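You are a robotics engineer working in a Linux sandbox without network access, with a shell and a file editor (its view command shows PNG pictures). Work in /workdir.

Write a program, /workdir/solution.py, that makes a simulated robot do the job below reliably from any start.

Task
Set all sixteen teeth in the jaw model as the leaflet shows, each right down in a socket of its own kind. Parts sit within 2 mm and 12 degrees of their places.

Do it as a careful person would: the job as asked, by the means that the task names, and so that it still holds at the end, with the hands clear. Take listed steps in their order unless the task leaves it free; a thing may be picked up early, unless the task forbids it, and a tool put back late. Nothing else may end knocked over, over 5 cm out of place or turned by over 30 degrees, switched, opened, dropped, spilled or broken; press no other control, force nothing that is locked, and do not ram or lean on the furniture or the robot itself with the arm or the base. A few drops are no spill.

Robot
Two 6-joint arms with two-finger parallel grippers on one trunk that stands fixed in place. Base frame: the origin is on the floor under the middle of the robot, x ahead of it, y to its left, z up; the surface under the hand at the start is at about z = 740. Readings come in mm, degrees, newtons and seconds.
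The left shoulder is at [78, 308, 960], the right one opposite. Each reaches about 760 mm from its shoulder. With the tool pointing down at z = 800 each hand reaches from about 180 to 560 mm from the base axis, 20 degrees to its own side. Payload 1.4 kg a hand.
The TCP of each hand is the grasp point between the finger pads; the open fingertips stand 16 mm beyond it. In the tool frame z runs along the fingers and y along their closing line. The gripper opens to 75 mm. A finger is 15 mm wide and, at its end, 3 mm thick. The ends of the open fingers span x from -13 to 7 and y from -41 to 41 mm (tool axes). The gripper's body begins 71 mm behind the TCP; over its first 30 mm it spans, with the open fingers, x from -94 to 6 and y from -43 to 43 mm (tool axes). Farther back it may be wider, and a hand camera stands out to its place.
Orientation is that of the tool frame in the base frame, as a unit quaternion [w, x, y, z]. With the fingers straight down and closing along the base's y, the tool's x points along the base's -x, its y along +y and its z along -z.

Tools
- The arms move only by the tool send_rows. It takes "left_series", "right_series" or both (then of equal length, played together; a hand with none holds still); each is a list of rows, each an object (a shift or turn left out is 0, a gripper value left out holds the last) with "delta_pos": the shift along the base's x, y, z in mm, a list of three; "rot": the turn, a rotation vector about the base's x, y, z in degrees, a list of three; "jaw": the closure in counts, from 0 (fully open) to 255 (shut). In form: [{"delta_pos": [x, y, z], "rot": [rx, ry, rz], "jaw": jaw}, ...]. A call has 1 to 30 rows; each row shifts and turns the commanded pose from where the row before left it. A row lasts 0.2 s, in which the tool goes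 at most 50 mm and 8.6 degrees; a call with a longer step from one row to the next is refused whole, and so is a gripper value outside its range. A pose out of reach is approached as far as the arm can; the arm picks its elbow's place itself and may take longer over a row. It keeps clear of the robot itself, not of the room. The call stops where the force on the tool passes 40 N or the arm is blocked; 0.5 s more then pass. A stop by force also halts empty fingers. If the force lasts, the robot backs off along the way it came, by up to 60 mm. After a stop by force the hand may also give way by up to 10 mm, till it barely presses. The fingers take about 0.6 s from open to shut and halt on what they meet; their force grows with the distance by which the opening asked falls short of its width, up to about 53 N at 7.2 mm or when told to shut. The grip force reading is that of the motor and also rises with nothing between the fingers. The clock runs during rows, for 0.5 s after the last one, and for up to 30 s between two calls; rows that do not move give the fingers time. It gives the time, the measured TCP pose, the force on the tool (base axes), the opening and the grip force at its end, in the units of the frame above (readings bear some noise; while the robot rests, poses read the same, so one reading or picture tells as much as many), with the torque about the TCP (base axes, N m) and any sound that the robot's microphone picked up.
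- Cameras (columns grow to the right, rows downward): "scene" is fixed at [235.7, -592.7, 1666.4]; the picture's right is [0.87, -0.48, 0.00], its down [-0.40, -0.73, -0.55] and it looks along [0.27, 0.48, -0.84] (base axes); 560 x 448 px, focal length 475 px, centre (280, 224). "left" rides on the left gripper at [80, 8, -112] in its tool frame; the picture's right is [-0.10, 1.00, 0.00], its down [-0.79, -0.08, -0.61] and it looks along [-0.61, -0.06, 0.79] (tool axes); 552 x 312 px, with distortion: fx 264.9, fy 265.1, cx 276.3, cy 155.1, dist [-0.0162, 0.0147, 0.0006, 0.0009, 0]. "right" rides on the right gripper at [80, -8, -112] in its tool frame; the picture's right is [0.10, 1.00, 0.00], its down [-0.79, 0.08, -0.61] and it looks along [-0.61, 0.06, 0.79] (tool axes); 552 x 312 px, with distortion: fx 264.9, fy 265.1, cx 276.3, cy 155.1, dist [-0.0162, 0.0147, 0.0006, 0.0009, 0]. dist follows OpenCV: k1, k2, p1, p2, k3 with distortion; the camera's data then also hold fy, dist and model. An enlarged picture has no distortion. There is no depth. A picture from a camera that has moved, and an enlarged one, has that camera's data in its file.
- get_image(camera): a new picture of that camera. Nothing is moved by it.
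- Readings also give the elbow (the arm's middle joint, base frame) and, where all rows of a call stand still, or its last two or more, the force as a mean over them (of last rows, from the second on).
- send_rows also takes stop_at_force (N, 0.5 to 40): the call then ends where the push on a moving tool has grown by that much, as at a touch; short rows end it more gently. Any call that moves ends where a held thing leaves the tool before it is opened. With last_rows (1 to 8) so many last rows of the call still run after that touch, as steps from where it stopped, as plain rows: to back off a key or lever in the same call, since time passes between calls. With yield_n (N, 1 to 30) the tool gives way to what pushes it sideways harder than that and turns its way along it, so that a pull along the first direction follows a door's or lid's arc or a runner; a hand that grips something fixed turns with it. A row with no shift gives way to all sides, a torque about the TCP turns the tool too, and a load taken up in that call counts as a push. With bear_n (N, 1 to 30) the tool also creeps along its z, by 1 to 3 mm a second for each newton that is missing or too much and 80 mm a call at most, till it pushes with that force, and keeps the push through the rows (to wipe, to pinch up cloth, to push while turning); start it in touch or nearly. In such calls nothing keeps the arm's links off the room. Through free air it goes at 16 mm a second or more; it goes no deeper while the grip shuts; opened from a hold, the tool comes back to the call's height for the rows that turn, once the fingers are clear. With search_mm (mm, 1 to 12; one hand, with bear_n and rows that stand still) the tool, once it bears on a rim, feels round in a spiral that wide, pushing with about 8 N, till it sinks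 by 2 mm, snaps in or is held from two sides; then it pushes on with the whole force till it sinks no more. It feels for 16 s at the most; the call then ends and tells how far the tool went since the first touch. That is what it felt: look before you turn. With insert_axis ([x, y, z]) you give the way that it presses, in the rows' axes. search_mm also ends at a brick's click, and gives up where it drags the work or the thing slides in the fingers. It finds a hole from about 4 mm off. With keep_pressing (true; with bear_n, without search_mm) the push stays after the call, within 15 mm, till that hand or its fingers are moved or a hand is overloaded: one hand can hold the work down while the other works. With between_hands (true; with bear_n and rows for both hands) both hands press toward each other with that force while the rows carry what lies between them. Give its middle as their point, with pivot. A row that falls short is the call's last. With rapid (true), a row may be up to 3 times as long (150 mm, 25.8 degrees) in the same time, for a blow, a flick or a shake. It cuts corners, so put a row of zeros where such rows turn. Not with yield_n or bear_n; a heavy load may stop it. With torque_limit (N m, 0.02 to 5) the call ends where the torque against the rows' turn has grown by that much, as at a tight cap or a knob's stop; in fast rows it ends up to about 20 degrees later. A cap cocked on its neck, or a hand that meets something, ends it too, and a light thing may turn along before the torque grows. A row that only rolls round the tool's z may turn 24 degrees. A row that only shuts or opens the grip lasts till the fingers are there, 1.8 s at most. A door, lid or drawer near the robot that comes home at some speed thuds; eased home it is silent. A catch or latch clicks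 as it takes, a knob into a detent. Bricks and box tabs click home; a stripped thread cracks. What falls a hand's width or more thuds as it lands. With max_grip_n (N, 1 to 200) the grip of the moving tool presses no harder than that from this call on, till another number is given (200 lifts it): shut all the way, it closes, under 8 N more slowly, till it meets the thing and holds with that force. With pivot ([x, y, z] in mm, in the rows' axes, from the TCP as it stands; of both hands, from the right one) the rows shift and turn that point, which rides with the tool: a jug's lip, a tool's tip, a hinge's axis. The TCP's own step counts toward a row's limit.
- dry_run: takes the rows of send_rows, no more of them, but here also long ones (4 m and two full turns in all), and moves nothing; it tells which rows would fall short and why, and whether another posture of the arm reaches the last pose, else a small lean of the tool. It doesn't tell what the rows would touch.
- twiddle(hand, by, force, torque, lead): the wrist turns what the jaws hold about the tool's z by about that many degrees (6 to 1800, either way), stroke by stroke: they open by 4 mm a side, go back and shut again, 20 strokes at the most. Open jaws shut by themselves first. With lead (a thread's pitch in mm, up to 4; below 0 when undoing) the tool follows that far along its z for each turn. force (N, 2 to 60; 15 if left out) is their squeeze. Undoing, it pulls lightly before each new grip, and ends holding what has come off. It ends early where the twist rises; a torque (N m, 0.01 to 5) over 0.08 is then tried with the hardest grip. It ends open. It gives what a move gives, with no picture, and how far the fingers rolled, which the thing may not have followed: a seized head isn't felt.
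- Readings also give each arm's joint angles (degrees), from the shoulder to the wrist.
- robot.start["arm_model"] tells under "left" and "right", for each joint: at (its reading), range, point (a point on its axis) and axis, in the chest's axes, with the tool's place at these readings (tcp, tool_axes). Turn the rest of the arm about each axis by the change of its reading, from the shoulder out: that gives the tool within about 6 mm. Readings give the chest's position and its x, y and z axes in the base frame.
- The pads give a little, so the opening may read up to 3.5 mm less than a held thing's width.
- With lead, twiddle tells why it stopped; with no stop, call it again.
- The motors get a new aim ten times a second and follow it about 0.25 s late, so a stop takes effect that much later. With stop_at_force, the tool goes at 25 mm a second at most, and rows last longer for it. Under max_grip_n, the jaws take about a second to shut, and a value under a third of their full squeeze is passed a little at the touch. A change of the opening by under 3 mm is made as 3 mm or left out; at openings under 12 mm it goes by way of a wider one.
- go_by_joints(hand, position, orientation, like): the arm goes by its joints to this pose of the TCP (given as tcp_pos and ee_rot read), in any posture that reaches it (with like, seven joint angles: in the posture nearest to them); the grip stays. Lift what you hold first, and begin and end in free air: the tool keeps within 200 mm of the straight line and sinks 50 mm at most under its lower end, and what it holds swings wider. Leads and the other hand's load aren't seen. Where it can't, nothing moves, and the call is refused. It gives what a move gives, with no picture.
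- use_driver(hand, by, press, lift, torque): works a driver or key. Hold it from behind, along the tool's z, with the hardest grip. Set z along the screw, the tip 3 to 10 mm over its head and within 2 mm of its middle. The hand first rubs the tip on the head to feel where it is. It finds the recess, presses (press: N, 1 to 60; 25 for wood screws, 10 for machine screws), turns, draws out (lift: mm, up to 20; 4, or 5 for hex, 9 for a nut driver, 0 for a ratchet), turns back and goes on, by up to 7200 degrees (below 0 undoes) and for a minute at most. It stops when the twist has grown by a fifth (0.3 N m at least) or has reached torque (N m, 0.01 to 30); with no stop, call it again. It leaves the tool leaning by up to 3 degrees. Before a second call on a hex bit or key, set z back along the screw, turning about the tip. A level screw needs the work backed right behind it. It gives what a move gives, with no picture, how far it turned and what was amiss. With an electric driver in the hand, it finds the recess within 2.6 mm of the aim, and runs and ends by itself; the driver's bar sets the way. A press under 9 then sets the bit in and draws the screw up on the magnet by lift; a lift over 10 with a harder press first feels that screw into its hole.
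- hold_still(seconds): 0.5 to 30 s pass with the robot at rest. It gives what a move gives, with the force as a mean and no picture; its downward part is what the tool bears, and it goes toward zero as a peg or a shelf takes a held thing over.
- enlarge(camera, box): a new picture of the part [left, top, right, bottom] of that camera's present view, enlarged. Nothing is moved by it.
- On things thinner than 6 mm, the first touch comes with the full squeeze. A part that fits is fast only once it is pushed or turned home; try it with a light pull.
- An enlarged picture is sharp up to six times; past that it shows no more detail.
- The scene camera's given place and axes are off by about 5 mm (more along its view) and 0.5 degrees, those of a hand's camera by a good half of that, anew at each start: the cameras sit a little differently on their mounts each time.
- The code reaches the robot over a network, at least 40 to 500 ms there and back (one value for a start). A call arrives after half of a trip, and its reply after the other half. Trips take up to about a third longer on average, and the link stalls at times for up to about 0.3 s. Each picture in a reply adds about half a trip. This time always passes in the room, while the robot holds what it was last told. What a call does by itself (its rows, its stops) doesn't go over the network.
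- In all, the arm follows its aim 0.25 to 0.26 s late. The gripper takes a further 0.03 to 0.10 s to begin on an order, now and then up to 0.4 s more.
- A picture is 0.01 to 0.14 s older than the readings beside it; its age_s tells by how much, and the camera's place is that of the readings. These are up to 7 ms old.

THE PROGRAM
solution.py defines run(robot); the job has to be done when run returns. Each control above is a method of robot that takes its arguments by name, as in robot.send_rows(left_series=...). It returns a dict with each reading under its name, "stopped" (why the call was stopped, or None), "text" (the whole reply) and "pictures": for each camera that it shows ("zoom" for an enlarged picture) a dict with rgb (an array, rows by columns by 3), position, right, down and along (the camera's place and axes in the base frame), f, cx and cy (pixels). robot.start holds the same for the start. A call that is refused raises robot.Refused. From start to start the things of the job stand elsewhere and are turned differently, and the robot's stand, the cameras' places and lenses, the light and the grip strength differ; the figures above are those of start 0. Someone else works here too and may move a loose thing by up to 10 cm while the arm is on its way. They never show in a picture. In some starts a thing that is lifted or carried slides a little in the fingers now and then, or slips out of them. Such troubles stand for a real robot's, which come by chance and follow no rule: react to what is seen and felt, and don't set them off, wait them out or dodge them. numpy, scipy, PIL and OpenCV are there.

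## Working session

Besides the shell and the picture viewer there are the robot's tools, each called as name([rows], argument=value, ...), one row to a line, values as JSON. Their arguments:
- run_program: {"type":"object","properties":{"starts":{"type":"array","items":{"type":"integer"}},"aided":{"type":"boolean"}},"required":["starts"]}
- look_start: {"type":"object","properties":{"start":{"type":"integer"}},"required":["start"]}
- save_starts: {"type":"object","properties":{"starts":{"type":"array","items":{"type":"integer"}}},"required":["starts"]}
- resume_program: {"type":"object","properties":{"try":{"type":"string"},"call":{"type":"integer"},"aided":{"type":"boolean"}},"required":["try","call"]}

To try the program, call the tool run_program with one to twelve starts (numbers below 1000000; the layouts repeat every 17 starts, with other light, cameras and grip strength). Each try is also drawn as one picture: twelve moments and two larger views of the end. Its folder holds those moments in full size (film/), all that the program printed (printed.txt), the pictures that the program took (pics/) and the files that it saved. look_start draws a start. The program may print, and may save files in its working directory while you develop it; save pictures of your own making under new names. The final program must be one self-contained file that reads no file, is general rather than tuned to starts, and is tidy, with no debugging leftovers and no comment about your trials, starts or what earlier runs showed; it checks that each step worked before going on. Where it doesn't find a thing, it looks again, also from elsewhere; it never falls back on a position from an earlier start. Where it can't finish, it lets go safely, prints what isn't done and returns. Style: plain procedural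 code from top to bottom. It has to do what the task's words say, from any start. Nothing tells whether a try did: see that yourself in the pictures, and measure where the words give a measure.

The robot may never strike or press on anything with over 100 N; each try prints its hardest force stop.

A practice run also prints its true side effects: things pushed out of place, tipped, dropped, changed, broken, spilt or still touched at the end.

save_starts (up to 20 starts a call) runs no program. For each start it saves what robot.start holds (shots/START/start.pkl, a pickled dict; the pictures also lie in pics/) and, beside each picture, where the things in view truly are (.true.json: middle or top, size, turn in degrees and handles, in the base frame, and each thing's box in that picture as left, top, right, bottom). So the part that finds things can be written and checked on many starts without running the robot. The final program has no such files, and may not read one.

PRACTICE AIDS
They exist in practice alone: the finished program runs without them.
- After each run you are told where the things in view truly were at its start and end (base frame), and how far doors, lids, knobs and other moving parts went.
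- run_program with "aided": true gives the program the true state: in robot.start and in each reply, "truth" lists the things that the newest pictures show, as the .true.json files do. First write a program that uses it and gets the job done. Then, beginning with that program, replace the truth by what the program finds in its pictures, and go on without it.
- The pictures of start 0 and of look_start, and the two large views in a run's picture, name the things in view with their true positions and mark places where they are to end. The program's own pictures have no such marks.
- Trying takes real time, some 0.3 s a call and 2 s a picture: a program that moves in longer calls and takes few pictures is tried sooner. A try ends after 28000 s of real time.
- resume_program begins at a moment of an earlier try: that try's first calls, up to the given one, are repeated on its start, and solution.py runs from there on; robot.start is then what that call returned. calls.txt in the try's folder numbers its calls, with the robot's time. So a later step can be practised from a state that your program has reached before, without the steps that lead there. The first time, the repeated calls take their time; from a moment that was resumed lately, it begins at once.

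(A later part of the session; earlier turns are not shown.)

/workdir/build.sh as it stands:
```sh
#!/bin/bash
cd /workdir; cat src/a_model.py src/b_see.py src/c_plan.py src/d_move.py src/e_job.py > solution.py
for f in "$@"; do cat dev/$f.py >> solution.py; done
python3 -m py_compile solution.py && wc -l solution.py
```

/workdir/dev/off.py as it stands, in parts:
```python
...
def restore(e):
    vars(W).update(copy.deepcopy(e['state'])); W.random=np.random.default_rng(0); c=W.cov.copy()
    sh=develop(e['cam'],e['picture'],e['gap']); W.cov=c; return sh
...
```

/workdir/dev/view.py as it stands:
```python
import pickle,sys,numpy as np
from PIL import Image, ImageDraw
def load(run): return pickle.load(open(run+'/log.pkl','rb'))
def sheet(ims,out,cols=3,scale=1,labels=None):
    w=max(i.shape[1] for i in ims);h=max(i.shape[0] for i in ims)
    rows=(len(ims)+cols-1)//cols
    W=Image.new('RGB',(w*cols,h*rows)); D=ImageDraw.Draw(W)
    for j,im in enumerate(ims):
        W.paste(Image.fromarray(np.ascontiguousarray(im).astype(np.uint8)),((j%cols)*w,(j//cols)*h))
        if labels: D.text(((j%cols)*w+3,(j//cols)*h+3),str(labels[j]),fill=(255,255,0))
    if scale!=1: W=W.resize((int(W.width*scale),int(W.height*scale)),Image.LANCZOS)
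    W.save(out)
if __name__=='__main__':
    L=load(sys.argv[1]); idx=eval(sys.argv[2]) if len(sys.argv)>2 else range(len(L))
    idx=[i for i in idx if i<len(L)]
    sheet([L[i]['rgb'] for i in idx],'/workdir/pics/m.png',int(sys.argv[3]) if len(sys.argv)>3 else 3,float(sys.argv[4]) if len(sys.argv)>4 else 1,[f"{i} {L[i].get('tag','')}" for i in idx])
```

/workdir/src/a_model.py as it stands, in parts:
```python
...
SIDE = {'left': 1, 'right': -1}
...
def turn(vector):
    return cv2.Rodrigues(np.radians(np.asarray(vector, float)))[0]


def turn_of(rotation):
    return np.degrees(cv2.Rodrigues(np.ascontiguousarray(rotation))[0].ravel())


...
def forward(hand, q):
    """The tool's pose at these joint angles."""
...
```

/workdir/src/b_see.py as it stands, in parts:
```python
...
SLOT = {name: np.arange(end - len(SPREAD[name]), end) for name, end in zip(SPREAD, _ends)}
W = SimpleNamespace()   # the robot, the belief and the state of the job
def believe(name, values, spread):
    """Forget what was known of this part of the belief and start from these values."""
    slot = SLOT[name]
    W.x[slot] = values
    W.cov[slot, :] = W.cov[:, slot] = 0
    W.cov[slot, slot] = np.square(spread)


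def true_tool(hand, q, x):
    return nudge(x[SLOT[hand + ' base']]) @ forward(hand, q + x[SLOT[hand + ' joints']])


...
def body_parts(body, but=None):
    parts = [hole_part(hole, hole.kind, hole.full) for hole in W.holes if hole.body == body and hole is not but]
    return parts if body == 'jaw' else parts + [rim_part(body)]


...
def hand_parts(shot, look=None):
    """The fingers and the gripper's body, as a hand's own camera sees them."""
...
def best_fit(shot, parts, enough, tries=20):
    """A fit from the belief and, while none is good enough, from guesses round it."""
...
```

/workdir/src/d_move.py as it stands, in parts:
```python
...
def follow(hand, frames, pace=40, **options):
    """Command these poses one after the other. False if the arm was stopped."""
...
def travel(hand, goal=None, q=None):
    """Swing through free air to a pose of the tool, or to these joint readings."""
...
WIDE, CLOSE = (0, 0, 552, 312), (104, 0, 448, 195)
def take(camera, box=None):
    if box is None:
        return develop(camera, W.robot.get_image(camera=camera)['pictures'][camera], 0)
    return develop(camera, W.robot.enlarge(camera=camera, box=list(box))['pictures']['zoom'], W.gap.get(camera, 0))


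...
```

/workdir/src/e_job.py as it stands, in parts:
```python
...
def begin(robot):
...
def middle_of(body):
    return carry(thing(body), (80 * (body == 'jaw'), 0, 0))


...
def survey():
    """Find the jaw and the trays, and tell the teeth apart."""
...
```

View /workdir/pics/m.png

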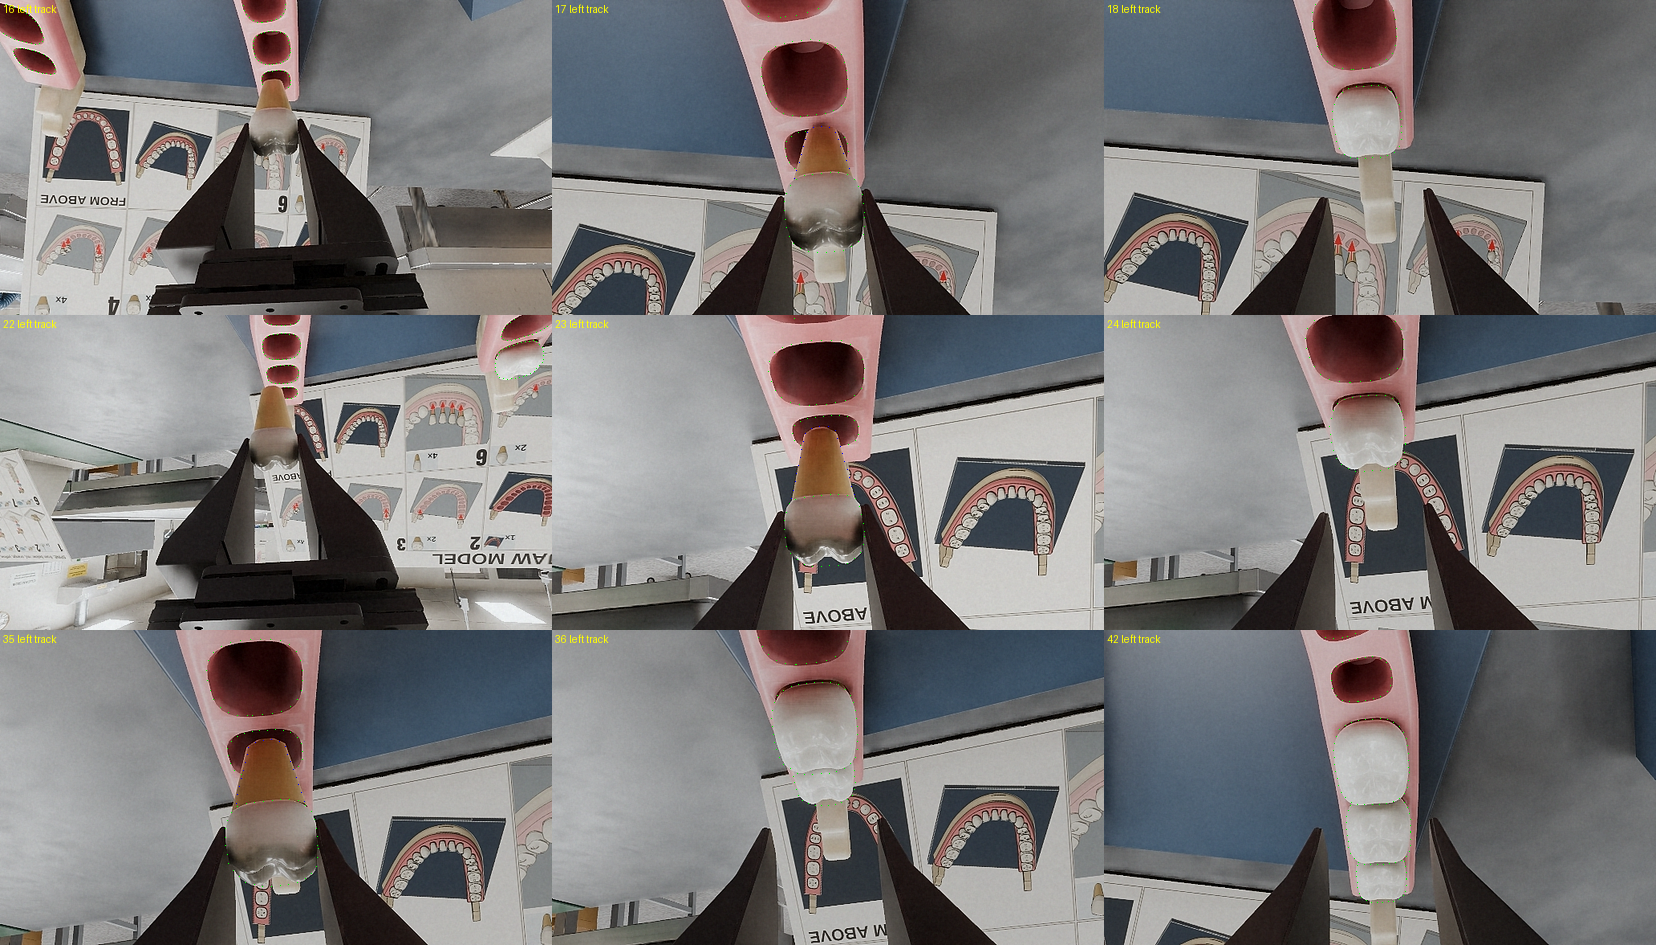

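```bash
cd /workdir && cat > dev/e4.py <<'EOF'
def experiment(robot):
    begin(robot); survey()
    for hand in SIDE:
        mid=middle_of('jaw'); az=np.degrees(np.arctan2(mid[1]-SIDE[hand]*300, mid[0]-60))
        def qq(q2,q1):
            return np.array([-SIDE[hand]*az,q1,q2,178-q1-q2,90,0])
        seq=[(80,28),(65,35),(55,41),(48,45),(42,48),(36,52),(30,55),(24,58),(36,52),(48,45),(65,35)]
        for k,(q2,q1) in enumerate(seq):
            q=qq(q2,q1); q[3]=min(q[3],86)
            if k==0: travel(hand,q=q)
            else: follow(hand,[forward(hand,q)],20)
            take(hand,WIDE)
EOF
./build.sh hooks e4; python3 - <<'EOF'
exec(open('/workdir/dev/off.py').read())
for q2,q1 in [(80,28),(65,35),(55,41),(48,45),(42,48),(36,52),(30,55),(24,58)]:
    print(forward('left',np.array([30,q1,q2,min(86,178-q1-q2),90,0]))[:3,3],178-q1-q2)
EOF
```

```text
1054 solution.py
[371.65 120.07 932.81] 70
[395.58 106.25 951.15] 78
[412.9   96.25 951.65] 82
[422.73  90.58 952.11] 85
[435.86  82.99 953.9 ] 88
[451.53  73.95 947.49] 90
[466.32  65.41 948.35] 93
[480.04  57.49 949.24] 96
```

```bash
cd /workdir && cat > dev/e4.py <<'EOF'
def experiment(robot):
    begin(robot); survey()
    for hand in SIDE:
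        mid=middle_of('jaw'); az=np.degrees(np.arctan2(mid[1]-SIDE[hand]*300, mid[0]-60))
        seq=[(80,28,178),(55,41,178),(42,48,175),(30,55,170),(24,58,168),(27,66,160),(36,62,160),(45,58,160),(55,53,160),(70,45,160),(45,58,160),(27,66,160),(27,50,160),(45,42,160)]
        for k,(q2,q1,s) in enumerate(seq):
            q=np.array([-SIDE[hand]*az,q1,q2,min(s-q1-q2,86),90,0])
            if k==0: travel(hand,q=q)
            else: follow(hand,[forward(hand,q)],20)
            take(hand,WIDE)
EOF
./build.sh hooks e4; python3 - <<'EOF'
exec(open('/workdir/dev/off.py').read())
for q2,q1,s in [(80,28,178),(55,41,178),(42,48,175),(30,55,170),(24,58,168),(27,66,160),(36,62,160),(45,58,160),(55,53,160),(70,45,160),(45,58,160),(27,66,160),(27,50,160),(45,42,160)]:
    print(forward('left',np.array([30,q1,q2,min(86,s-q1-q2),90,0]))[:3,3],s-q1-q2)
EOF
```

```text
1052 solution.py
[371.65 120.07 932.81] 70
[412.9   96.25 951.65] 82
[439.54  80.87 953.46] 85
[470.01  63.28 948.28] 85
[480.04  57.49 949.24] 86
[536.12  25.11 873.65] 67
[531.86  27.57 868.44] 62
[524.97  31.55 862.43] 57
[513.1   38.4  859.42] 52
[488.59  52.56 856.7 ] 45
[524.97  31.55 862.43] 57
[536.12  25.11 873.65] 67
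[ 482.83   55.88 1002.43] 83
[474.8   60.52 988.1 ] 73
```

run_program(starts=[12,7,11])

```text
start 12: the program ran to its end; ended at 128 s after 88 calls; force stops 0; side effects: none; picture: runs/013_start12/film.png
truly, at the start (base frame, mm): incisor tooth middle [430.0, -304.0, 776.0], turned -105.0 degrees; incisor tooth middle [514.0, 291.0, 776.0], turned -94.0 degrees; incisor tooth middle [576.0, 228.0, 776.0], turned -94.0 degrees; incisor tooth middle [508.0, -265.0, 776.0], turned -105.0 degrees; canine tooth middle [585.0, 344.0, 778.0], turned -94.0 degrees; canine tooth middle [415.0, -361.0, 778.0], turned -105.0 degrees; premolar tooth middle [510.0, 233.0, 774.0], turned -94.0 degrees; premolar tooth middle [459.0, -192.0, 774.0], turned -105.0 degrees; premolar tooth middle [494.0, -321.0, 774.0], turned -105.0 degrees; premolar tooth middle [572.0, 170.0, 774.0], turned -94.0 degrees; molar tooth middle [519.0, 349.0, 773.0], turned -94.0 degrees; molar tooth middle [479.0, -377.0, 773.0], turned -105.0 degrees; molar tooth middle [444.0, -248.0, 773.0], turned -105.0 degrees; molar tooth middle [580.0, 286.0, 773.0], turned -94.0 degrees; wisdom tooth middle [523.0, -209.0, 772.0], turned -105.0 degrees; wisdom tooth middle [506.0, 175.0, 772.0], turned -94.0 degrees
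truly, at the end (base frame, mm): incisor tooth middle [430.0, -304.0, 776.0], turned -105.0 degrees; incisor tooth middle [514.0, 291.0, 776.0], turned -94.0 degrees; incisor tooth middle [576.0, 228.0, 776.0], turned -94.0 degrees; incisor tooth middle [508.0, -265.0, 776.0], turned -105.0 degrees; canine tooth middle [585.0, 344.0, 778.0], turned -94.0 degrees; canine tooth middle [415.0, -361.0, 778.0], turned -105.0 degrees; premolar tooth middle [510.0, 233.0, 774.0], turned -94.0 degrees; premolar tooth middle [459.0, -192.0, 774.0], turned -105.0 degrees; premolar tooth middle [494.0, -321.0, 774.0], turned -105.0 degrees; premolar tooth middle [572.0, 170.0, 774.0], turned -94.0 degrees; molar tooth middle [519.0, 349.0, 773.0], turned -94.0 degrees; molar tooth middle [479.0, -377.0, 773.0], turned -105.0 degrees; molar tooth middle [444.0, -248.0, 773.0], turned -105.0 degrees; molar tooth middle [580.0, 286.0, 773.0], turned -94.0 degrees; wisdom tooth middle [523.0, -209.0, 772.0], turned -105.0 degrees; wisdom tooth middle [506.0, 175.0, 772.0], turned -94.0 degrees

start 7: the program ran to its end; ended at 142 s after 84 calls; force stops 0; side effects: none; picture: runs/013_start7/film.png
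truly, at the start (base frame, mm): incisor tooth middle [438.0, -206.0, 776.0], turned -88.0 degrees; incisor tooth middle [424.0, 443.0, 776.0], turned -41.0 degrees; incisor tooth middle [511.0, 454.0, 776.0], turned -41.0 degrees; incisor tooth middle [503.0, -146.0, 776.0], turned -88.0 degrees; canine tooth middle [424.0, 531.0, 778.0], turned -41.0 degrees; canine tooth middle [440.0, -264.0, 778.0], turned -88.0 degrees; premolar tooth middle [467.0, 404.0, 774.0], turned -41.0 degrees; premolar tooth middle [435.0, -90.0, 774.0], turned -88.0 degrees; premolar tooth middle [504.0, -204.0, 774.0], turned -88.0 degrees; premolar tooth middle [555.0, 416.0, 774.0], turned -41.0 degrees; molar tooth middle [380.0, 481.0, 773.0], turned -41.0 degrees; molar tooth middle [506.0, -262.0, 773.0], turned -88.0 degrees; molar tooth middle [437.0, -148.0, 773.0], turned -88.0 degrees; molar tooth middle [467.0, 492.0, 773.0], turned -41.0 degrees; wisdom tooth middle [501.0, -88.0, 772.0], turned -88.0 degrees; wisdom tooth middle [511.0, 366.0, 772.0], turned -41.0 degrees
truly, at the end (base frame, mm): incisor tooth middle [438.0, -206.0, 776.0], turned -88.0 degrees; incisor tooth middle [424.0, 443.0, 776.0], turned -41.0 degrees; incisor tooth middle [511.0, 454.0, 776.0], turned -41.0 degrees; incisor tooth middle [503.0, -146.0, 776.0], turned -88.0 degrees; canine tooth middle [424.0, 531.0, 778.0], turned -41.0 degrees; canine tooth middle [440.0, -264.0, 778.0], turned -88.0 degrees; premolar tooth middle [467.0, 404.0, 774.0], turned -41.0 degrees; premolar tooth middle [435.0, -90.0, 774.0], turned -88.0 degrees; premolar tooth middle [504.0, -204.0, 774.0], turned -88.0 degrees; premolar tooth middle [555.0, 416.0, 774.0], turned -41.0 degrees; molar tooth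 middle [380.0, 481.0, 773.0], turned -41.0 degrees; molar tooth middle [506.0, -262.0, 773.0], turned -88.0 degrees; molar tooth middle [437.0, -148.0, 773.0], turned -88.0 degrees; molar tooth middle [467.0, 492.0, 773.0], turned -41.0 degrees; wisdom tooth middle [501.0, -88.0, 772.0], turned -88.0 degrees; wisdom tooth middle [511.0, 366.0, 772.0], turned -41.0 degrees

start 11: the program ran to its end; ended at 117 s after 84 calls; force stops 0; side effects: none; picture: runs/013_start11/film.png
truly, at the start (base frame, mm): incisor tooth middle [459.0, -216.0, 776.0], turned -66.0 degrees; incisor tooth middle [363.0, 407.0, 776.0], turned -42.0 degrees; incisor tooth middle [450.0, 417.0, 776.0], turned -42.0 degrees; incisor tooth middle [495.0, -136.0, 776.0], turned -66.0 degrees; canine tooth middle [365.0, 495.0, 778.0], turned -42.0 degrees; canine tooth middle [482.0, -269.0, 778.0], turned -66.0 degrees; premolar tooth middle [406.0, 368.0, 774.0], turned -42.0 degrees; premolar tooth middle [411.0, -111.0, 774.0], turned -66.0 degrees; premolar tooth middle [519.0, -189.0, 774.0], turned -66.0 degrees; premolar tooth middle [493.0, 378.0, 774.0], turned -42.0 degrees; molar tooth middle [320.0, 446.0, 773.0], turned -42.0 degrees; molar tooth middle [543.0, -242.0, 773.0], turned -66.0 degrees; molar tooth middle [435.0, -163.0, 773.0], turned -66.0 degrees; molar tooth middle [407.0, 456.0, 773.0], turned -42.0 degrees; wisdom tooth middle [471.0, -83.0, 772.0], turned -66.0 degrees; wisdom tooth middle [449.0, 329.0, 772.0], turned -42.0 degrees
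truly, at the end (base frame, mm): incisor tooth middle [459.0, -216.0, 776.0], turned -66.0 degrees; incisor tooth middle [363.0, 407.0, 776.0], turned -42.0 degrees; incisor tooth middle [450.0, 417.0, 776.0], turned -42.0 degrees; incisor tooth middle [495.0, -136.0, 776.0], turned -66.0 degrees; canine tooth middle [365.0, 495.0, 778.0], turned -42.0 degrees; canine tooth middle [482.0, -269.0, 778.0], turned -66.0 degrees; premolar tooth middle [406.0, 368.0, 774.0], turned -42.0 degrees; premolar tooth middle [411.0, -111.0, 774.0], turned -66.0 degrees; premolar tooth middle [519.0, -189.0, 774.0], turned -66.0 degrees; premolar tooth middle [493.0, 378.0, 774.0], turned -42.0 degrees; molar tooth middle [320.0, 446.0, 773.0], turned -42.0 degrees; molar tooth middle [543.0, -242.0, 773.0], turned -66.0 degrees; molar tooth middle [435.0, -163.0, 773.0], turned -66.0 degrees; molar tooth middle [407.0, 456.0, 773.0], turned -42.0 degrees; wisdom tooth middle [471.0, -83.0, 772.0], turned -66.0 degrees; wisdom tooth middle [449.0, 329.0, 772.0], turned -42.0 degrees
```

```bash
cd /workdir && cat > dev/t17.py <<'EOF'
exec(open('/workdir/dev/off.py').read())
out={}
for run in sys.argv[1:]:
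    L=load('runs/'+run); idx=[i for i,e in enumerate(L) if e['tag']=='experiment']; R=L[idx[0]]['state']; print(run,{k:R['x'][v].round(1).tolist() for k,v in SLOT.items() if k[:3] in('lef','rig')})
    for i in idx:
        e=L[i]; hand=e['cam']
        sh=restore(e); W.x=R['x'].copy(); W.cov=np.eye(len(W.x))*1e-6
        believe(hand+' joints',W.x[SLOT[hand+' joints']],[1.5,1.5,2,2,2,2])
        parts=body_parts('jaw')+hand_parts(sh)
        r=best_fit(sh,parts,.85,12); s=SLOT[hand+' joints']
        a,b=true_tool(hand,sh.q,W.x),true_tool(hand,sh.q,r.x); S=turn([0,0,-SIDE[hand]*sh.q[0]])
        print(i,hand[0],f'{r.share:.2f}/{r.count}','q',sh.q[:4].round(0),'dj',(r.x[s]-W.x[s]).round(1),'arm frame d',(S.T@(b-a)[:3,3]).round(1),'rot',(S.T@turn_of(b[:3,:3]@a[:3,:3].T)).round(1),flush=True)
EOF
(python3 dev/t17.py 013_start12 013_start11 > /tmp/a.txt & python3 dev/t17.py 013_start7 > /tmp/b.txt; wait); cat /tmp/a.txt /tmp/b.txt
```

```text
013_start12 {'left joints': [0.0, 0.0, 0.0, 0.0, 0.0, 0.0], 'left base': [0.0, 0.0, 0.0, 0.0, 0.0, 0.0], 'left camera': [0.0, 0.0, 0.0, 0.0, 0.0, 0.0], 'right joints': [0.0, 0.0, 0.0, 0.0, 0.0, 0.0], 'right base': [0.0, 0.0, 0.0, 0.0, 0.0, 0.0], 'right camera': [0.0, 0.0, 0.0, 0.0, 0.0, 0.0]}
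013_start7 {'left joints': [0.0, 0.0, 0.0, 0.0, 0.0, 0.0], 'left base': [0.0, 0.0, 0.0, 0.0, 0.0, 0.0], 'left camera': [0.0, 0.0, 0.0, 0.0, 0.0, 0.0], 'right joints': [0.0, 0.0, 0.0, 0.0, 0.0, 0.0], 'right base': [0.0, 0.0, 0.0, 0.0, 0.0, 0.0], 'right camera': [0.0, 0.0, 0.0, 0.0, 0.0, 0.0]}Traceback (most recent call last):
  File "/workdir/dev/t17.py", line 8, in <module>
    believe(hand+' joints',W.x[SLOT[hand+' joints']],[1.5,1.5,2,2,2,2])
                               ~~~~^^^^^^^^^^^^^^^^
KeyError: 'scene joints'
Traceback (most recent call last):
  File "/workdir/dev/t17.py", line 8, in <module>
    believe(hand+' joints',W.x[SLOT[hand+' joints']],[1.5,1.5,2,2,2,2])
                               ~~~~^^^^^^^^^^^^^^^^
KeyError: 'scene joints'
```

```bash
cd /workdir && sed -i "s/if e\['tag'\]=='experiment'\]/if e['tag']=='experiment' and e['cam']!='scene']/" dev/t17.py; (python3 dev/t17.py 013_start12 013_start11 > /tmp/a.txt & python3 dev/t17.py 013_start7 > /tmp/b.txt; wait); cat /tmp/a.txt /tmp/b.txt
```

```text
013_start12 {'left joints': [0.4, -0.1, -0.3, -2.9, 1.3, -1.1], 'left base': [-7.1, -0.8, -0.1, -0.1, -0.2, 0.0], 'left camera': [5.2, -1.6, -0.1, 0.1, 0.1, -0.1], 'right joints': [0.4, -0.2, 0.7, 0.9, 2.0, -2.3], 'right base': [9.6, 5.0, 0.2, -0.0, -0.1, 0.1], 'right camera': [-2.1, -2.0, -1.8, 0.1, -0.0, -0.2]}
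13 l 0.98/203 q [30. 28. 81. 69.] dj [ 0.   0.1 -0.3  0.1 -0.  -0. ] arm frame d [ 0.9 -0.3  0.6] rot [-0.  -0.1 -0.1]
14 l 0.99/270 q [30. 40. 56. 81.] dj [ 0.1  0.   0.1 -0.2 -0.   0. ] arm frame d [ 0.5 -0.5 -0.4] rot [-0.  -0.1 -0.1]
15 l 1.00/328 q [31. 47. 43. 85.] dj [-0.   0.2 -0.1 -0.  -0.   0. ] arm frame d [ 0.5  0.1 -1. ] rot [-0.   0.1  0. ]
16 l 0.20/416 q [31. 54. 32. 84.] dj [-2.3 -0.4 -0.9  1.8 -2.7 -3.7] arm frame d [-5.  14.7  6.9] rot [-1.8  0.4 -1.9]
17 l 0.15/497 q [31. 58. 23. 86.] dj [-0.8  2.1 -0.9 -4.9  3.4  0.1] arm frame d [ 22.3  17.2 -10.6] rot [ 3.2 -3.7  1.9]
18 l 0.18/570 q [30. 65. 28. 66.] dj [-0.6  2.   0.2 -1.9  2.9 -2.9] arm frame d [  4.1  17.1 -17.4] rot [ 3.9  0.4 -0.8]
19 l 0.15/528 q [30. 62. 37. 62.] dj [-0.5 -1.8  2.1  3.2  0.7 -6.2] arm frame d [-18.3  11.4   3.8] rot [ 2.9  3.6 -5.1]
20 l 1.00/548 q [30. 58. 46. 57.] dj [-0.3  0.2  0.1 -0.1  0.  -0. ] arm frame d [-0.3  2.7 -2.1] rot [0.  0.2 0.3]
21 l 0.99/519 q [30. 53. 56. 51.] dj [-0.2 -0.   0.3 -0.2  0.   0. ] arm frame d [-0.5  1.9 -1.4] rot [0.  0.1 0.2]
22 l 0.99/440 q [30. 45. 70. 45.] dj [-0.2  0.1 -0.1 -0.  -0.  -0. ] arm frame d [ 0.2  1.6 -0.7] rot [-0.   0.   0.2]
23 l 1.00/568 q [30. 57. 46. 56.] dj [-0.1  0.   0.4 -0.3 -0.  -0. ] arm frame d [-0.4  0.5 -2. ] rot [-0.   0.1  0. ]
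24 l 0.13/557 q [30. 65. 29. 66.] dj [ 0.3 -1.2  1.5  3.1  2.4 -4.7] arm frame d [-16.2   7.4   1.3] rot [ 4.   3.5 -3.8]
25 l 0.19/270 q [30. 49. 30. 81.] dj [-3.6  1.  -1.2 -2.8 -1.5 -3.6] arm frame d [14.3 30.4  0.8] rot [ 0.2 -3.  -0.3]
26 l 0.99/420 q [30. 42. 46. 72.] dj [-0.2  0.2 -0.3  0.2  0.   0. ] arm frame d [ 0.1  2.1 -0.4] rot [-0.   0.1  0.3]
27 r 1.00/181 q [29. 28. 80. 70.] dj [-0.1 -0.2  0.2 -0.5  0.2 -0. ] arm frame d [ 0.9 -1.3 -0.1] rot [-0.2 -0.4 -0.1]
28 r 0.99/259 q [29. 40. 56. 81.] dj [ 0.   0.3 -0.6  0.1  0.3  0.3] arm frame d [ 2.  -0.4  0.1] rot [-0.3 -0.2 -0.2]
29 r 1.00/311 q [29. 48. 42. 85.] dj [-0.   0.3 -0.6  0.1  0.2  0.2] arm frame d [ 1.5 -0.6 -0.1] rot [-0.1 -0.2 -0.3]
30 r 0.99/422 q [29. 54. 31. 84.] dj [ 0.   0.1 -0.2  0.   0.2  0.2] arm frame d [ 0.4 -0.3 -0.2] rot [-0.2 -0.  -0.2]
31 r 1.00/450 q [29. 57. 25. 85.] dj [-0.  -0.3  0.8 -0.2 -0.   0.2] arm frame d [-1.3 -0.2 -1.1] rot [ 0.1  0.3 -0.2]
32 r 1.00/582 q [29. 66. 26. 68.] dj [ 0.1 -0.7  2.1 -0.9  0.   0.2] arm frame d [-2.1  1.  -3. ] rot [ 0.   0.4 -0.1]
33 r 1.00/572 q [30. 63. 34. 63.] dj [ 0.   0.   0.2 -0.2  0.2  0.2] arm frame d [-0.2  0.  -1.1] rot [-0.1  0.1 -0.2]
34 r 1.00/540 q [29. 59. 45. 57.] dj [ 0.2  0.3 -0.5  0.2  0.2  0.2] arm frame d [ 0.6  1.3 -0.7] rot [-0.1  0.  -0.1]
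35 r 1.00/509 q [30. 54. 55. 52.] dj [ 0.   0.3 -0.5  0.1  0.2  0.2] arm frame d [ 0.9 -0.1 -0.5] rot [-0.1 -0.  -0.2]
36 r 1.00/364 q [30. 45. 70. 45.] dj [-0.   0.3 -0.5  0.2  0.1  0.1] arm frame d [ 1.2 -0.5 -0.2] rot [-0.1  0.  -0.2]
37 r 1.00/551 q [30. 58. 45. 57.] dj [ 0.   0.3 -0.4  0.1  0.2  0.2] arm frame d [ 0.7 -0.3 -0.5] rot [-0.1 -0.  -0.2]
38 r 1.00/583 q [30. 66. 28. 67.] dj [ 0.  -0.4  1.5 -0.6  0.1  0.2] arm frame d [-2.3  0.1 -3.3] rot [-0.   0.5 -0.2]
39 r 1.00/423 q [30. 50. 27. 83.] dj [-0.  -0.   0.2 -0.1  0.1  0.1] arm frame d [ 0.  -0.4 -0.3] rot [-0.   0.  -0.2]
40 r 0.23/438 q [29. 43. 44. 74.] dj [ 2.4  0.8 -1.5  0.5  3.7 -0.8] arm frame d [2.6 8.9 1.3] rot [-3.7 -0.2  2. ]
013_start11 {'left joints': [-0.8, 0.2, 0.0, 5.1, -2.7, -2.9], 'left base': [16.1, -2.3, -2.7, -0.0, -0.1, -0.0], 'left camera': [3.0, 0.1, -0.2, 0.1, -0.0, -0.0], 'right joints': [0.1, 0.2, 0.3, -0.6, 0.4, -1.6], 'right base': [-4.8, -2.2, 2.0, 0.0, -0.1, -0.0], 'right camera': [-3.7, -0.6, -2.0, -0.0, -0.1, -0.1]}
13 l 1.00/225 q [19. 28. 80. 70.] dj [-0.   0.2 -0.2 -0.2 -0.1 -0. ] arm frame d [ 1.7  0.  -0.8] rot [-0.1 -0.2  0. ]
14 l 1.00/294 q [19. 40. 56. 81.] dj [-0.2 -0.3  0.7 -0.5 -0.1 -0. ] arm frame d [-0.1  1.3 -0.9] rot [-0.1 -0.2  0.2]
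15 l 1.00/473 q [19. 47. 44. 82.] dj [-0.1 -1.2  2.5 -0.9 -0.1  0.3] arm frame d [-4.1  0.1 -1.1] rot [-0.1  0.3  0.3]
16 l 0.24/520 q [19. 55. 31. 81.] dj [ 0.7 -0.7  0.9  3.7  1.1 -5.6] arm frame d [-17.8   2.    2.9] rot [ 1.7  3.7 -6.1]
17 l 0.23/534 q [19. 58. 25. 82.] dj [-0.2 -0.8  1.5  3.8 -0.6 -6.9] arm frame d [-19.4   5.2   0.7] rot [ 0.3  4.1 -6.6]
18 l 0.25/461 q [19. 65. 30. 65.] dj [-1.4 -2.3  3.3  3.1 -2.1 -0.1] arm frame d [-21.7   6.1   5. ] rot [-2.2  4.1  0.9]
19 l 0.27/338 q [19. 62. 38. 61.] dj [-3.   0.9 -1.  -2.2 -2.2 -3.4] arm frame d [10.9 24.5 -2.5] rot [-1.2 -2.5 -0.8]
20 l 1.00/461 q [19. 58. 46. 57.] dj [ 0.  -2.   4.3 -1.6  0.   0.3] arm frame d [-8.3 -0.3 -2.9] rot [-0.1  0.7  0.3]
21 l 1.00/513 q [19. 53. 55. 52.] dj [-0.  -1.   2.2 -0.9  0.   0.2] arm frame d [-4.9 -0.1 -1.9] rot [-0.   0.4  0.2]
22 l 1.00/584 q [19. 45. 70. 45.] dj [ 0.   0.1  0.  -0.1  0.   0.1] arm frame d [ 0.2 -0.3 -0.8] rot [0. 0. 0.]
23 l 0.99/446 q [19. 58. 45. 57.] dj [-0.1 -2.   4.4 -1.6 -0.   0.2] arm frame d [-8.5  0.1 -2.7] rot [-0.1  0.8  0.3]
24 l 0.22/437 q [19. 65. 29. 66.] dj [-1.6 -2.5  2.7  4.1 -2.   0.1] arm frame d [-23.1   7.7   8.7] rot [-2.1  4.2  1.3]
25 l 0.25/387 q [19. 49. 30. 81.] dj [ 1.1 -0.4  1.6  2.6  1.3 -5.1] arm frame d [-14.7  -1.3  -4.4] rot [ 2.4  3.6 -5.8]
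26 l 1.00/371 q [19. 42. 46. 72.] dj [ 0.  -0.6  1.5 -0.2 -0.1  0.2] arm frame d [-3.8 -0.7 -1.7] rot [-0.2  0.6  0.1]
27 r 0.97/64 q [41. 28. 81. 70.] dj [-0.2 -0.3 -0.   0.1  0.  -0.2] arm frame d [-0.1 -1.3  1.8] rot [-0.  -0.2  0. ]
28 r 0.99/170 q [41. 40. 56. 81.] dj [ 0.  -0.1  0.2 -0.4  0.1  0. ] arm frame d [ 0.9 -0.1  0.1] rot [-0.1 -0.3 -0. ]
29 r 1.00/221 q [41. 47. 43. 85.] dj [ 0.   0.1 -0.3  0.   0.1  0. ] arm frame d [ 0.9 -0.2  0.2] rot [-0.1 -0.1 -0. ]
30 r 1.00/273 q [41. 54. 31. 85.] dj [ 0.   0.2 -0.3  0.   0.1  0. ] arm frame d [0.9 0.  0.2] rot [-0.1 -0.2 -0. ]
31 r 1.00/283 q [41. 58. 24. 86.] dj [ 0.1  0.2 -0.2 -0.   0.2  0.1] arm frame d [ 0.7  0.2 -0.6] rot [-0.2 -0.1 -0.1]
32 r 1.00/425 q [41. 66. 28. 67.] dj [ 0.1  0.4 -0.6  0.2  0.1  0. ] arm frame d [ 0.8  0.9 -0.6] rot [-0.1 -0.1  0.1]
33 r 1.00/357 q [41. 62. 36. 62.] dj [ 0.1  0.3 -0.5  0.2  0.1  0.1] arm frame d [ 0.7  0.6 -0.4] rot [-0.1 -0.   0. ]
34 r 1.00/325 q [41. 58. 45. 57.] dj [ 0.1  0.2 -0.3  0.   0.1  0.1] arm frame d [ 0.7  0.7 -0.3] rot [-0.1 -0.1  0. ]
35 r 0.99/288 q [41. 53. 55. 52.] dj [ 0.   0.2 -0.2 -0.  -0.   0. ] arm frame d [ 0.8  0.4 -0.3] rot [ 0.  -0.1  0. ]
36 r 1.00/259 q [41. 45. 70. 45.] dj [-0.   0.1 -0.  -0.2 -0.  -0.1] arm frame d [ 0.9 -0.1 -0.6] rot [-0.  -0.2  0.1]
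37 r 1.00/353 q [41. 58. 45. 57.] dj [ 0.1  0.3 -0.4  0.1  0.   0. ] arm frame d [ 0.9  0.6 -0.3] rot [-0.  -0.   0.1]
38 r 1.00/439 q [41. 66. 27. 67.] dj [ 0.1  0.3 -0.5  0.1  0.1  0. ] arm frame d [ 1.   0.6 -0. ] rot [-0.1 -0.2  0. ]
39 r 1.00/351 q [41. 50. 29. 82.] dj [-0.   0.1 -0.3  0.1  0.   0.1] arm frame d [ 0.4 -0.2  0.1] rot [-0.  -0.1 -0.1]
40 r 1.00/348 q [41. 43. 44. 73.] dj [-0.   0.2 -0.5  0.3  0.1  0.1] arm frame d [ 0.4 -0.5  0.6] rot [-0.1 -0.  -0.1]
013_start7 {'left joints': [-0.7, 0.6, 0.3, 3.4, -3.3, 2.3], 'left base': [15.4, 2.4, 0.3, 0.1, -0.2, -0.0], 'left camera': [2.8, -0.1, -4.5, 0.0, 0.0, 0.1], 'right joints': [-0.2, 0.4, 0.0, 1.0, 0.1, 1.0], 'right base': [1.4, -4.5, 1.1, 0.0, -0.1, -0.0], 'right camera': [-2.6, -1.9, -1.0, 0.0, -0.1, 0.0]}
13 l 1.00/253 q [18. 28. 80. 70.] dj [-0.1 -0.  -0.2 -0.1  0.1  0.2] arm frame d [1.3 1.1 0.9] rot [ 0.2 -0.3  0.4]
14 l 1.00/339 q [18. 40. 55. 82.] dj [-0.2  0.  -0.2 -0.1  0.1  0.2] arm frame d [1.3 1.4 0.2] rot [ 0.1 -0.3  0.3]
15 l 1.00/488 q [18. 48. 43. 83.] dj [ 0.1 -0.6  1.1 -0.5 -0.   0.2] arm frame d [-1.1 -1.3 -0.3] rot [-0.  -0.   0.1]
16 l 0.07/576 q [18. 54. 32. 82.] dj [ 4.8  1.9  2.7  0.4  2.4 -0.9] arm frame d [-12.4 -30.6 -24.9] rot [ 2.7  4.8 -5.5]
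17 l 0.10/547 q [18. 57. 26. 82.] dj [ 2.5  1.7  2.4  0.6 -1.  -3. ] arm frame d [-10.9 -21.5 -22.7] rot [-0.5  4.4 -5.6]
18 l 0.12/396 q [19. 65. 29. 66.] dj [ 2.1  1.5  2.3  1.3 -4.  -5.3] arm frame d [-17.8 -26.  -23.4] rot [-2.6  4.6 -8.1]
19 l 0.22/281 q [19. 62. 38. 61.] dj [-1.8  2.2 -1.5 -4.6  0.4 -1.7] arm frame d [ 20.9  20.1 -10.5] rot [ 1.  -3.9  0.3]
20 l 1.00/419 q [19. 58. 46. 57.] dj [ 0.7 -0.7  1.6 -0.4  0.   0.4] arm frame d [-3.8 -6.4 -0.9] rot [-0.1  0.5 -0.3]
21 l 0.99/461 q [19. 53. 55. 52.] dj [ 0.1  0.  -0.2  0.3  0.1  0.2] arm frame d [-0.4 -0.7  0.5] rot [0.1 0.1 0.1]
22 l 1.00/584 q [19. 45. 70. 45.] dj [ 0.1  0.2 -0.5  0.3  0.2  0.2] arm frame d [ 0.9 -0.   0.4] rot [0.1 0.  0.2]
23 l 0.99/401 q [19. 57. 46. 57.] dj [ 0.2 -0.7  1.5 -0.2 -0.1  0.3] arm frame d [-4.  -1.9 -0.9] rot [-0.1  0.5  0.1]
24 l 0.18/267 q [18. 65. 28. 66.] dj [-2.9  2.7 -1.1 -5.4 -1.5 -1. ] arm frame d [ 21.8  25.  -15.9] rot [-0.9 -3.9  1.4]
25 l 0.09/345 q [18. 49. 29. 82.] dj [ 2.2  1.5  1.9  0.9 -0.8 -3.5] arm frame d [ -8.7 -17.4 -20.5] rot [ 0.1  4.2 -5.7]
26 l 1.00/303 q [19. 42. 46. 73.] dj [ 0.3 -0.1  0.2  0.2 -0.1  0.2] arm frame d [-1.4 -2.6  0. ] rot [-0.1  0.2 -0.1]
27 r 1.00/52 q [41. 27. 81. 70.] dj [-0.2 -0.1 -0.1 -0.1  0.2 -0.1] arm frame d [ 0.8 -1.7  0.8] rot [-0.2 -0.3 -0.1]
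28 r 1.00/199 q [41. 40. 56. 81.] dj [-0.1  0.1 -0.3  0.1  0.2  0.1] arm frame d [ 0.9 -0.9  0.9] rot [-0.2 -0.2 -0.2]
29 r 1.00/254 q [41. 47. 43. 85.] dj [-0.1  0.1 -0.2 -0.1  0.2  0.1] arm frame d [ 0.9 -1.3  0.3] rot [-0.2 -0.2 -0.2]
30 r 1.00/294 q [41. 54. 32. 84.] dj [-0.1  0.1 -0.2  0.   0.2  0.1] arm frame d [ 0.6 -1.3 -0.2] rot [-0.2 -0.1 -0.3]
31 r 1.00/298 q [41. 57. 25. 85.] dj [-0.1  0.1 -0.1 -0.1  0.1  0.1] arm frame d [ 0.6 -1.1 -0.6] rot [-0.1 -0.1 -0.2]
32 r 1.00/317 q [42. 65. 28. 67.] dj [-0.1  0.1 -0.1 -0.   0.1  0.1] arm frame d [ 0.3 -1.  -0.7] rot [-0.1 -0.  -0.2]
33 r 1.00/256 q [42. 63. 36. 63.] dj [-0.1  0.2 -0.2  0.   0.2  0.1] arm frame d [ 0.5 -1.3 -0.3] rot [-0.1 -0.  -0.2]
34 r 1.00/245 q [41. 59. 45. 57.] dj [-0.   0.1 -0.2 -0.   0.2  0.1] arm frame d [ 0.6 -0.8  0. ] rot [-0.2 -0.1 -0.2]
35 r 1.00/243 q [41. 53. 55. 52.] dj [-0.   0.2 -0.3  0.2  0.1  0. ] arm frame d [ 0.5 -0.5  0.2] rot [-0.   0.  -0.1]
36 r 1.00/238 q [42. 46. 70. 45.] dj [-0.2  0.1 -0.  -0.1  0.1 -0. ] arm frame d [ 0.5 -2.  -0.4] rot [-0.1 -0.1 -0.2]
37 r 1.00/250 q [41. 58. 45. 57.] dj [-0.   0.2 -0.4  0.2  0.2  0.1] arm frame d [ 0.5 -0.8 -0. ] rot [-0.1  0.  -0.2]
38 r 1.00/304 q [41. 66. 27. 67.] dj [-0.   0.1 -0.1  0.   0.2  0.1] arm frame d [ 0.2 -0.8 -0.5] rot [-0.1  0.  -0.2]
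39 r 1.00/346 q [41. 50. 28. 83.] dj [-0.1  0.  -0.1  0.   0.1  0.1] arm frame d [ 0.3 -1.   0.5] rot [-0.  -0.1 -0.2]
40 r 1.00/324 q [41. 42. 45. 73.] dj [-0.   0.1 -0.4  0.2  0.2  0.1] arm frame d [ 0.2 -0.7  0.8] rot [-0.1 -0.  -0.2]
```

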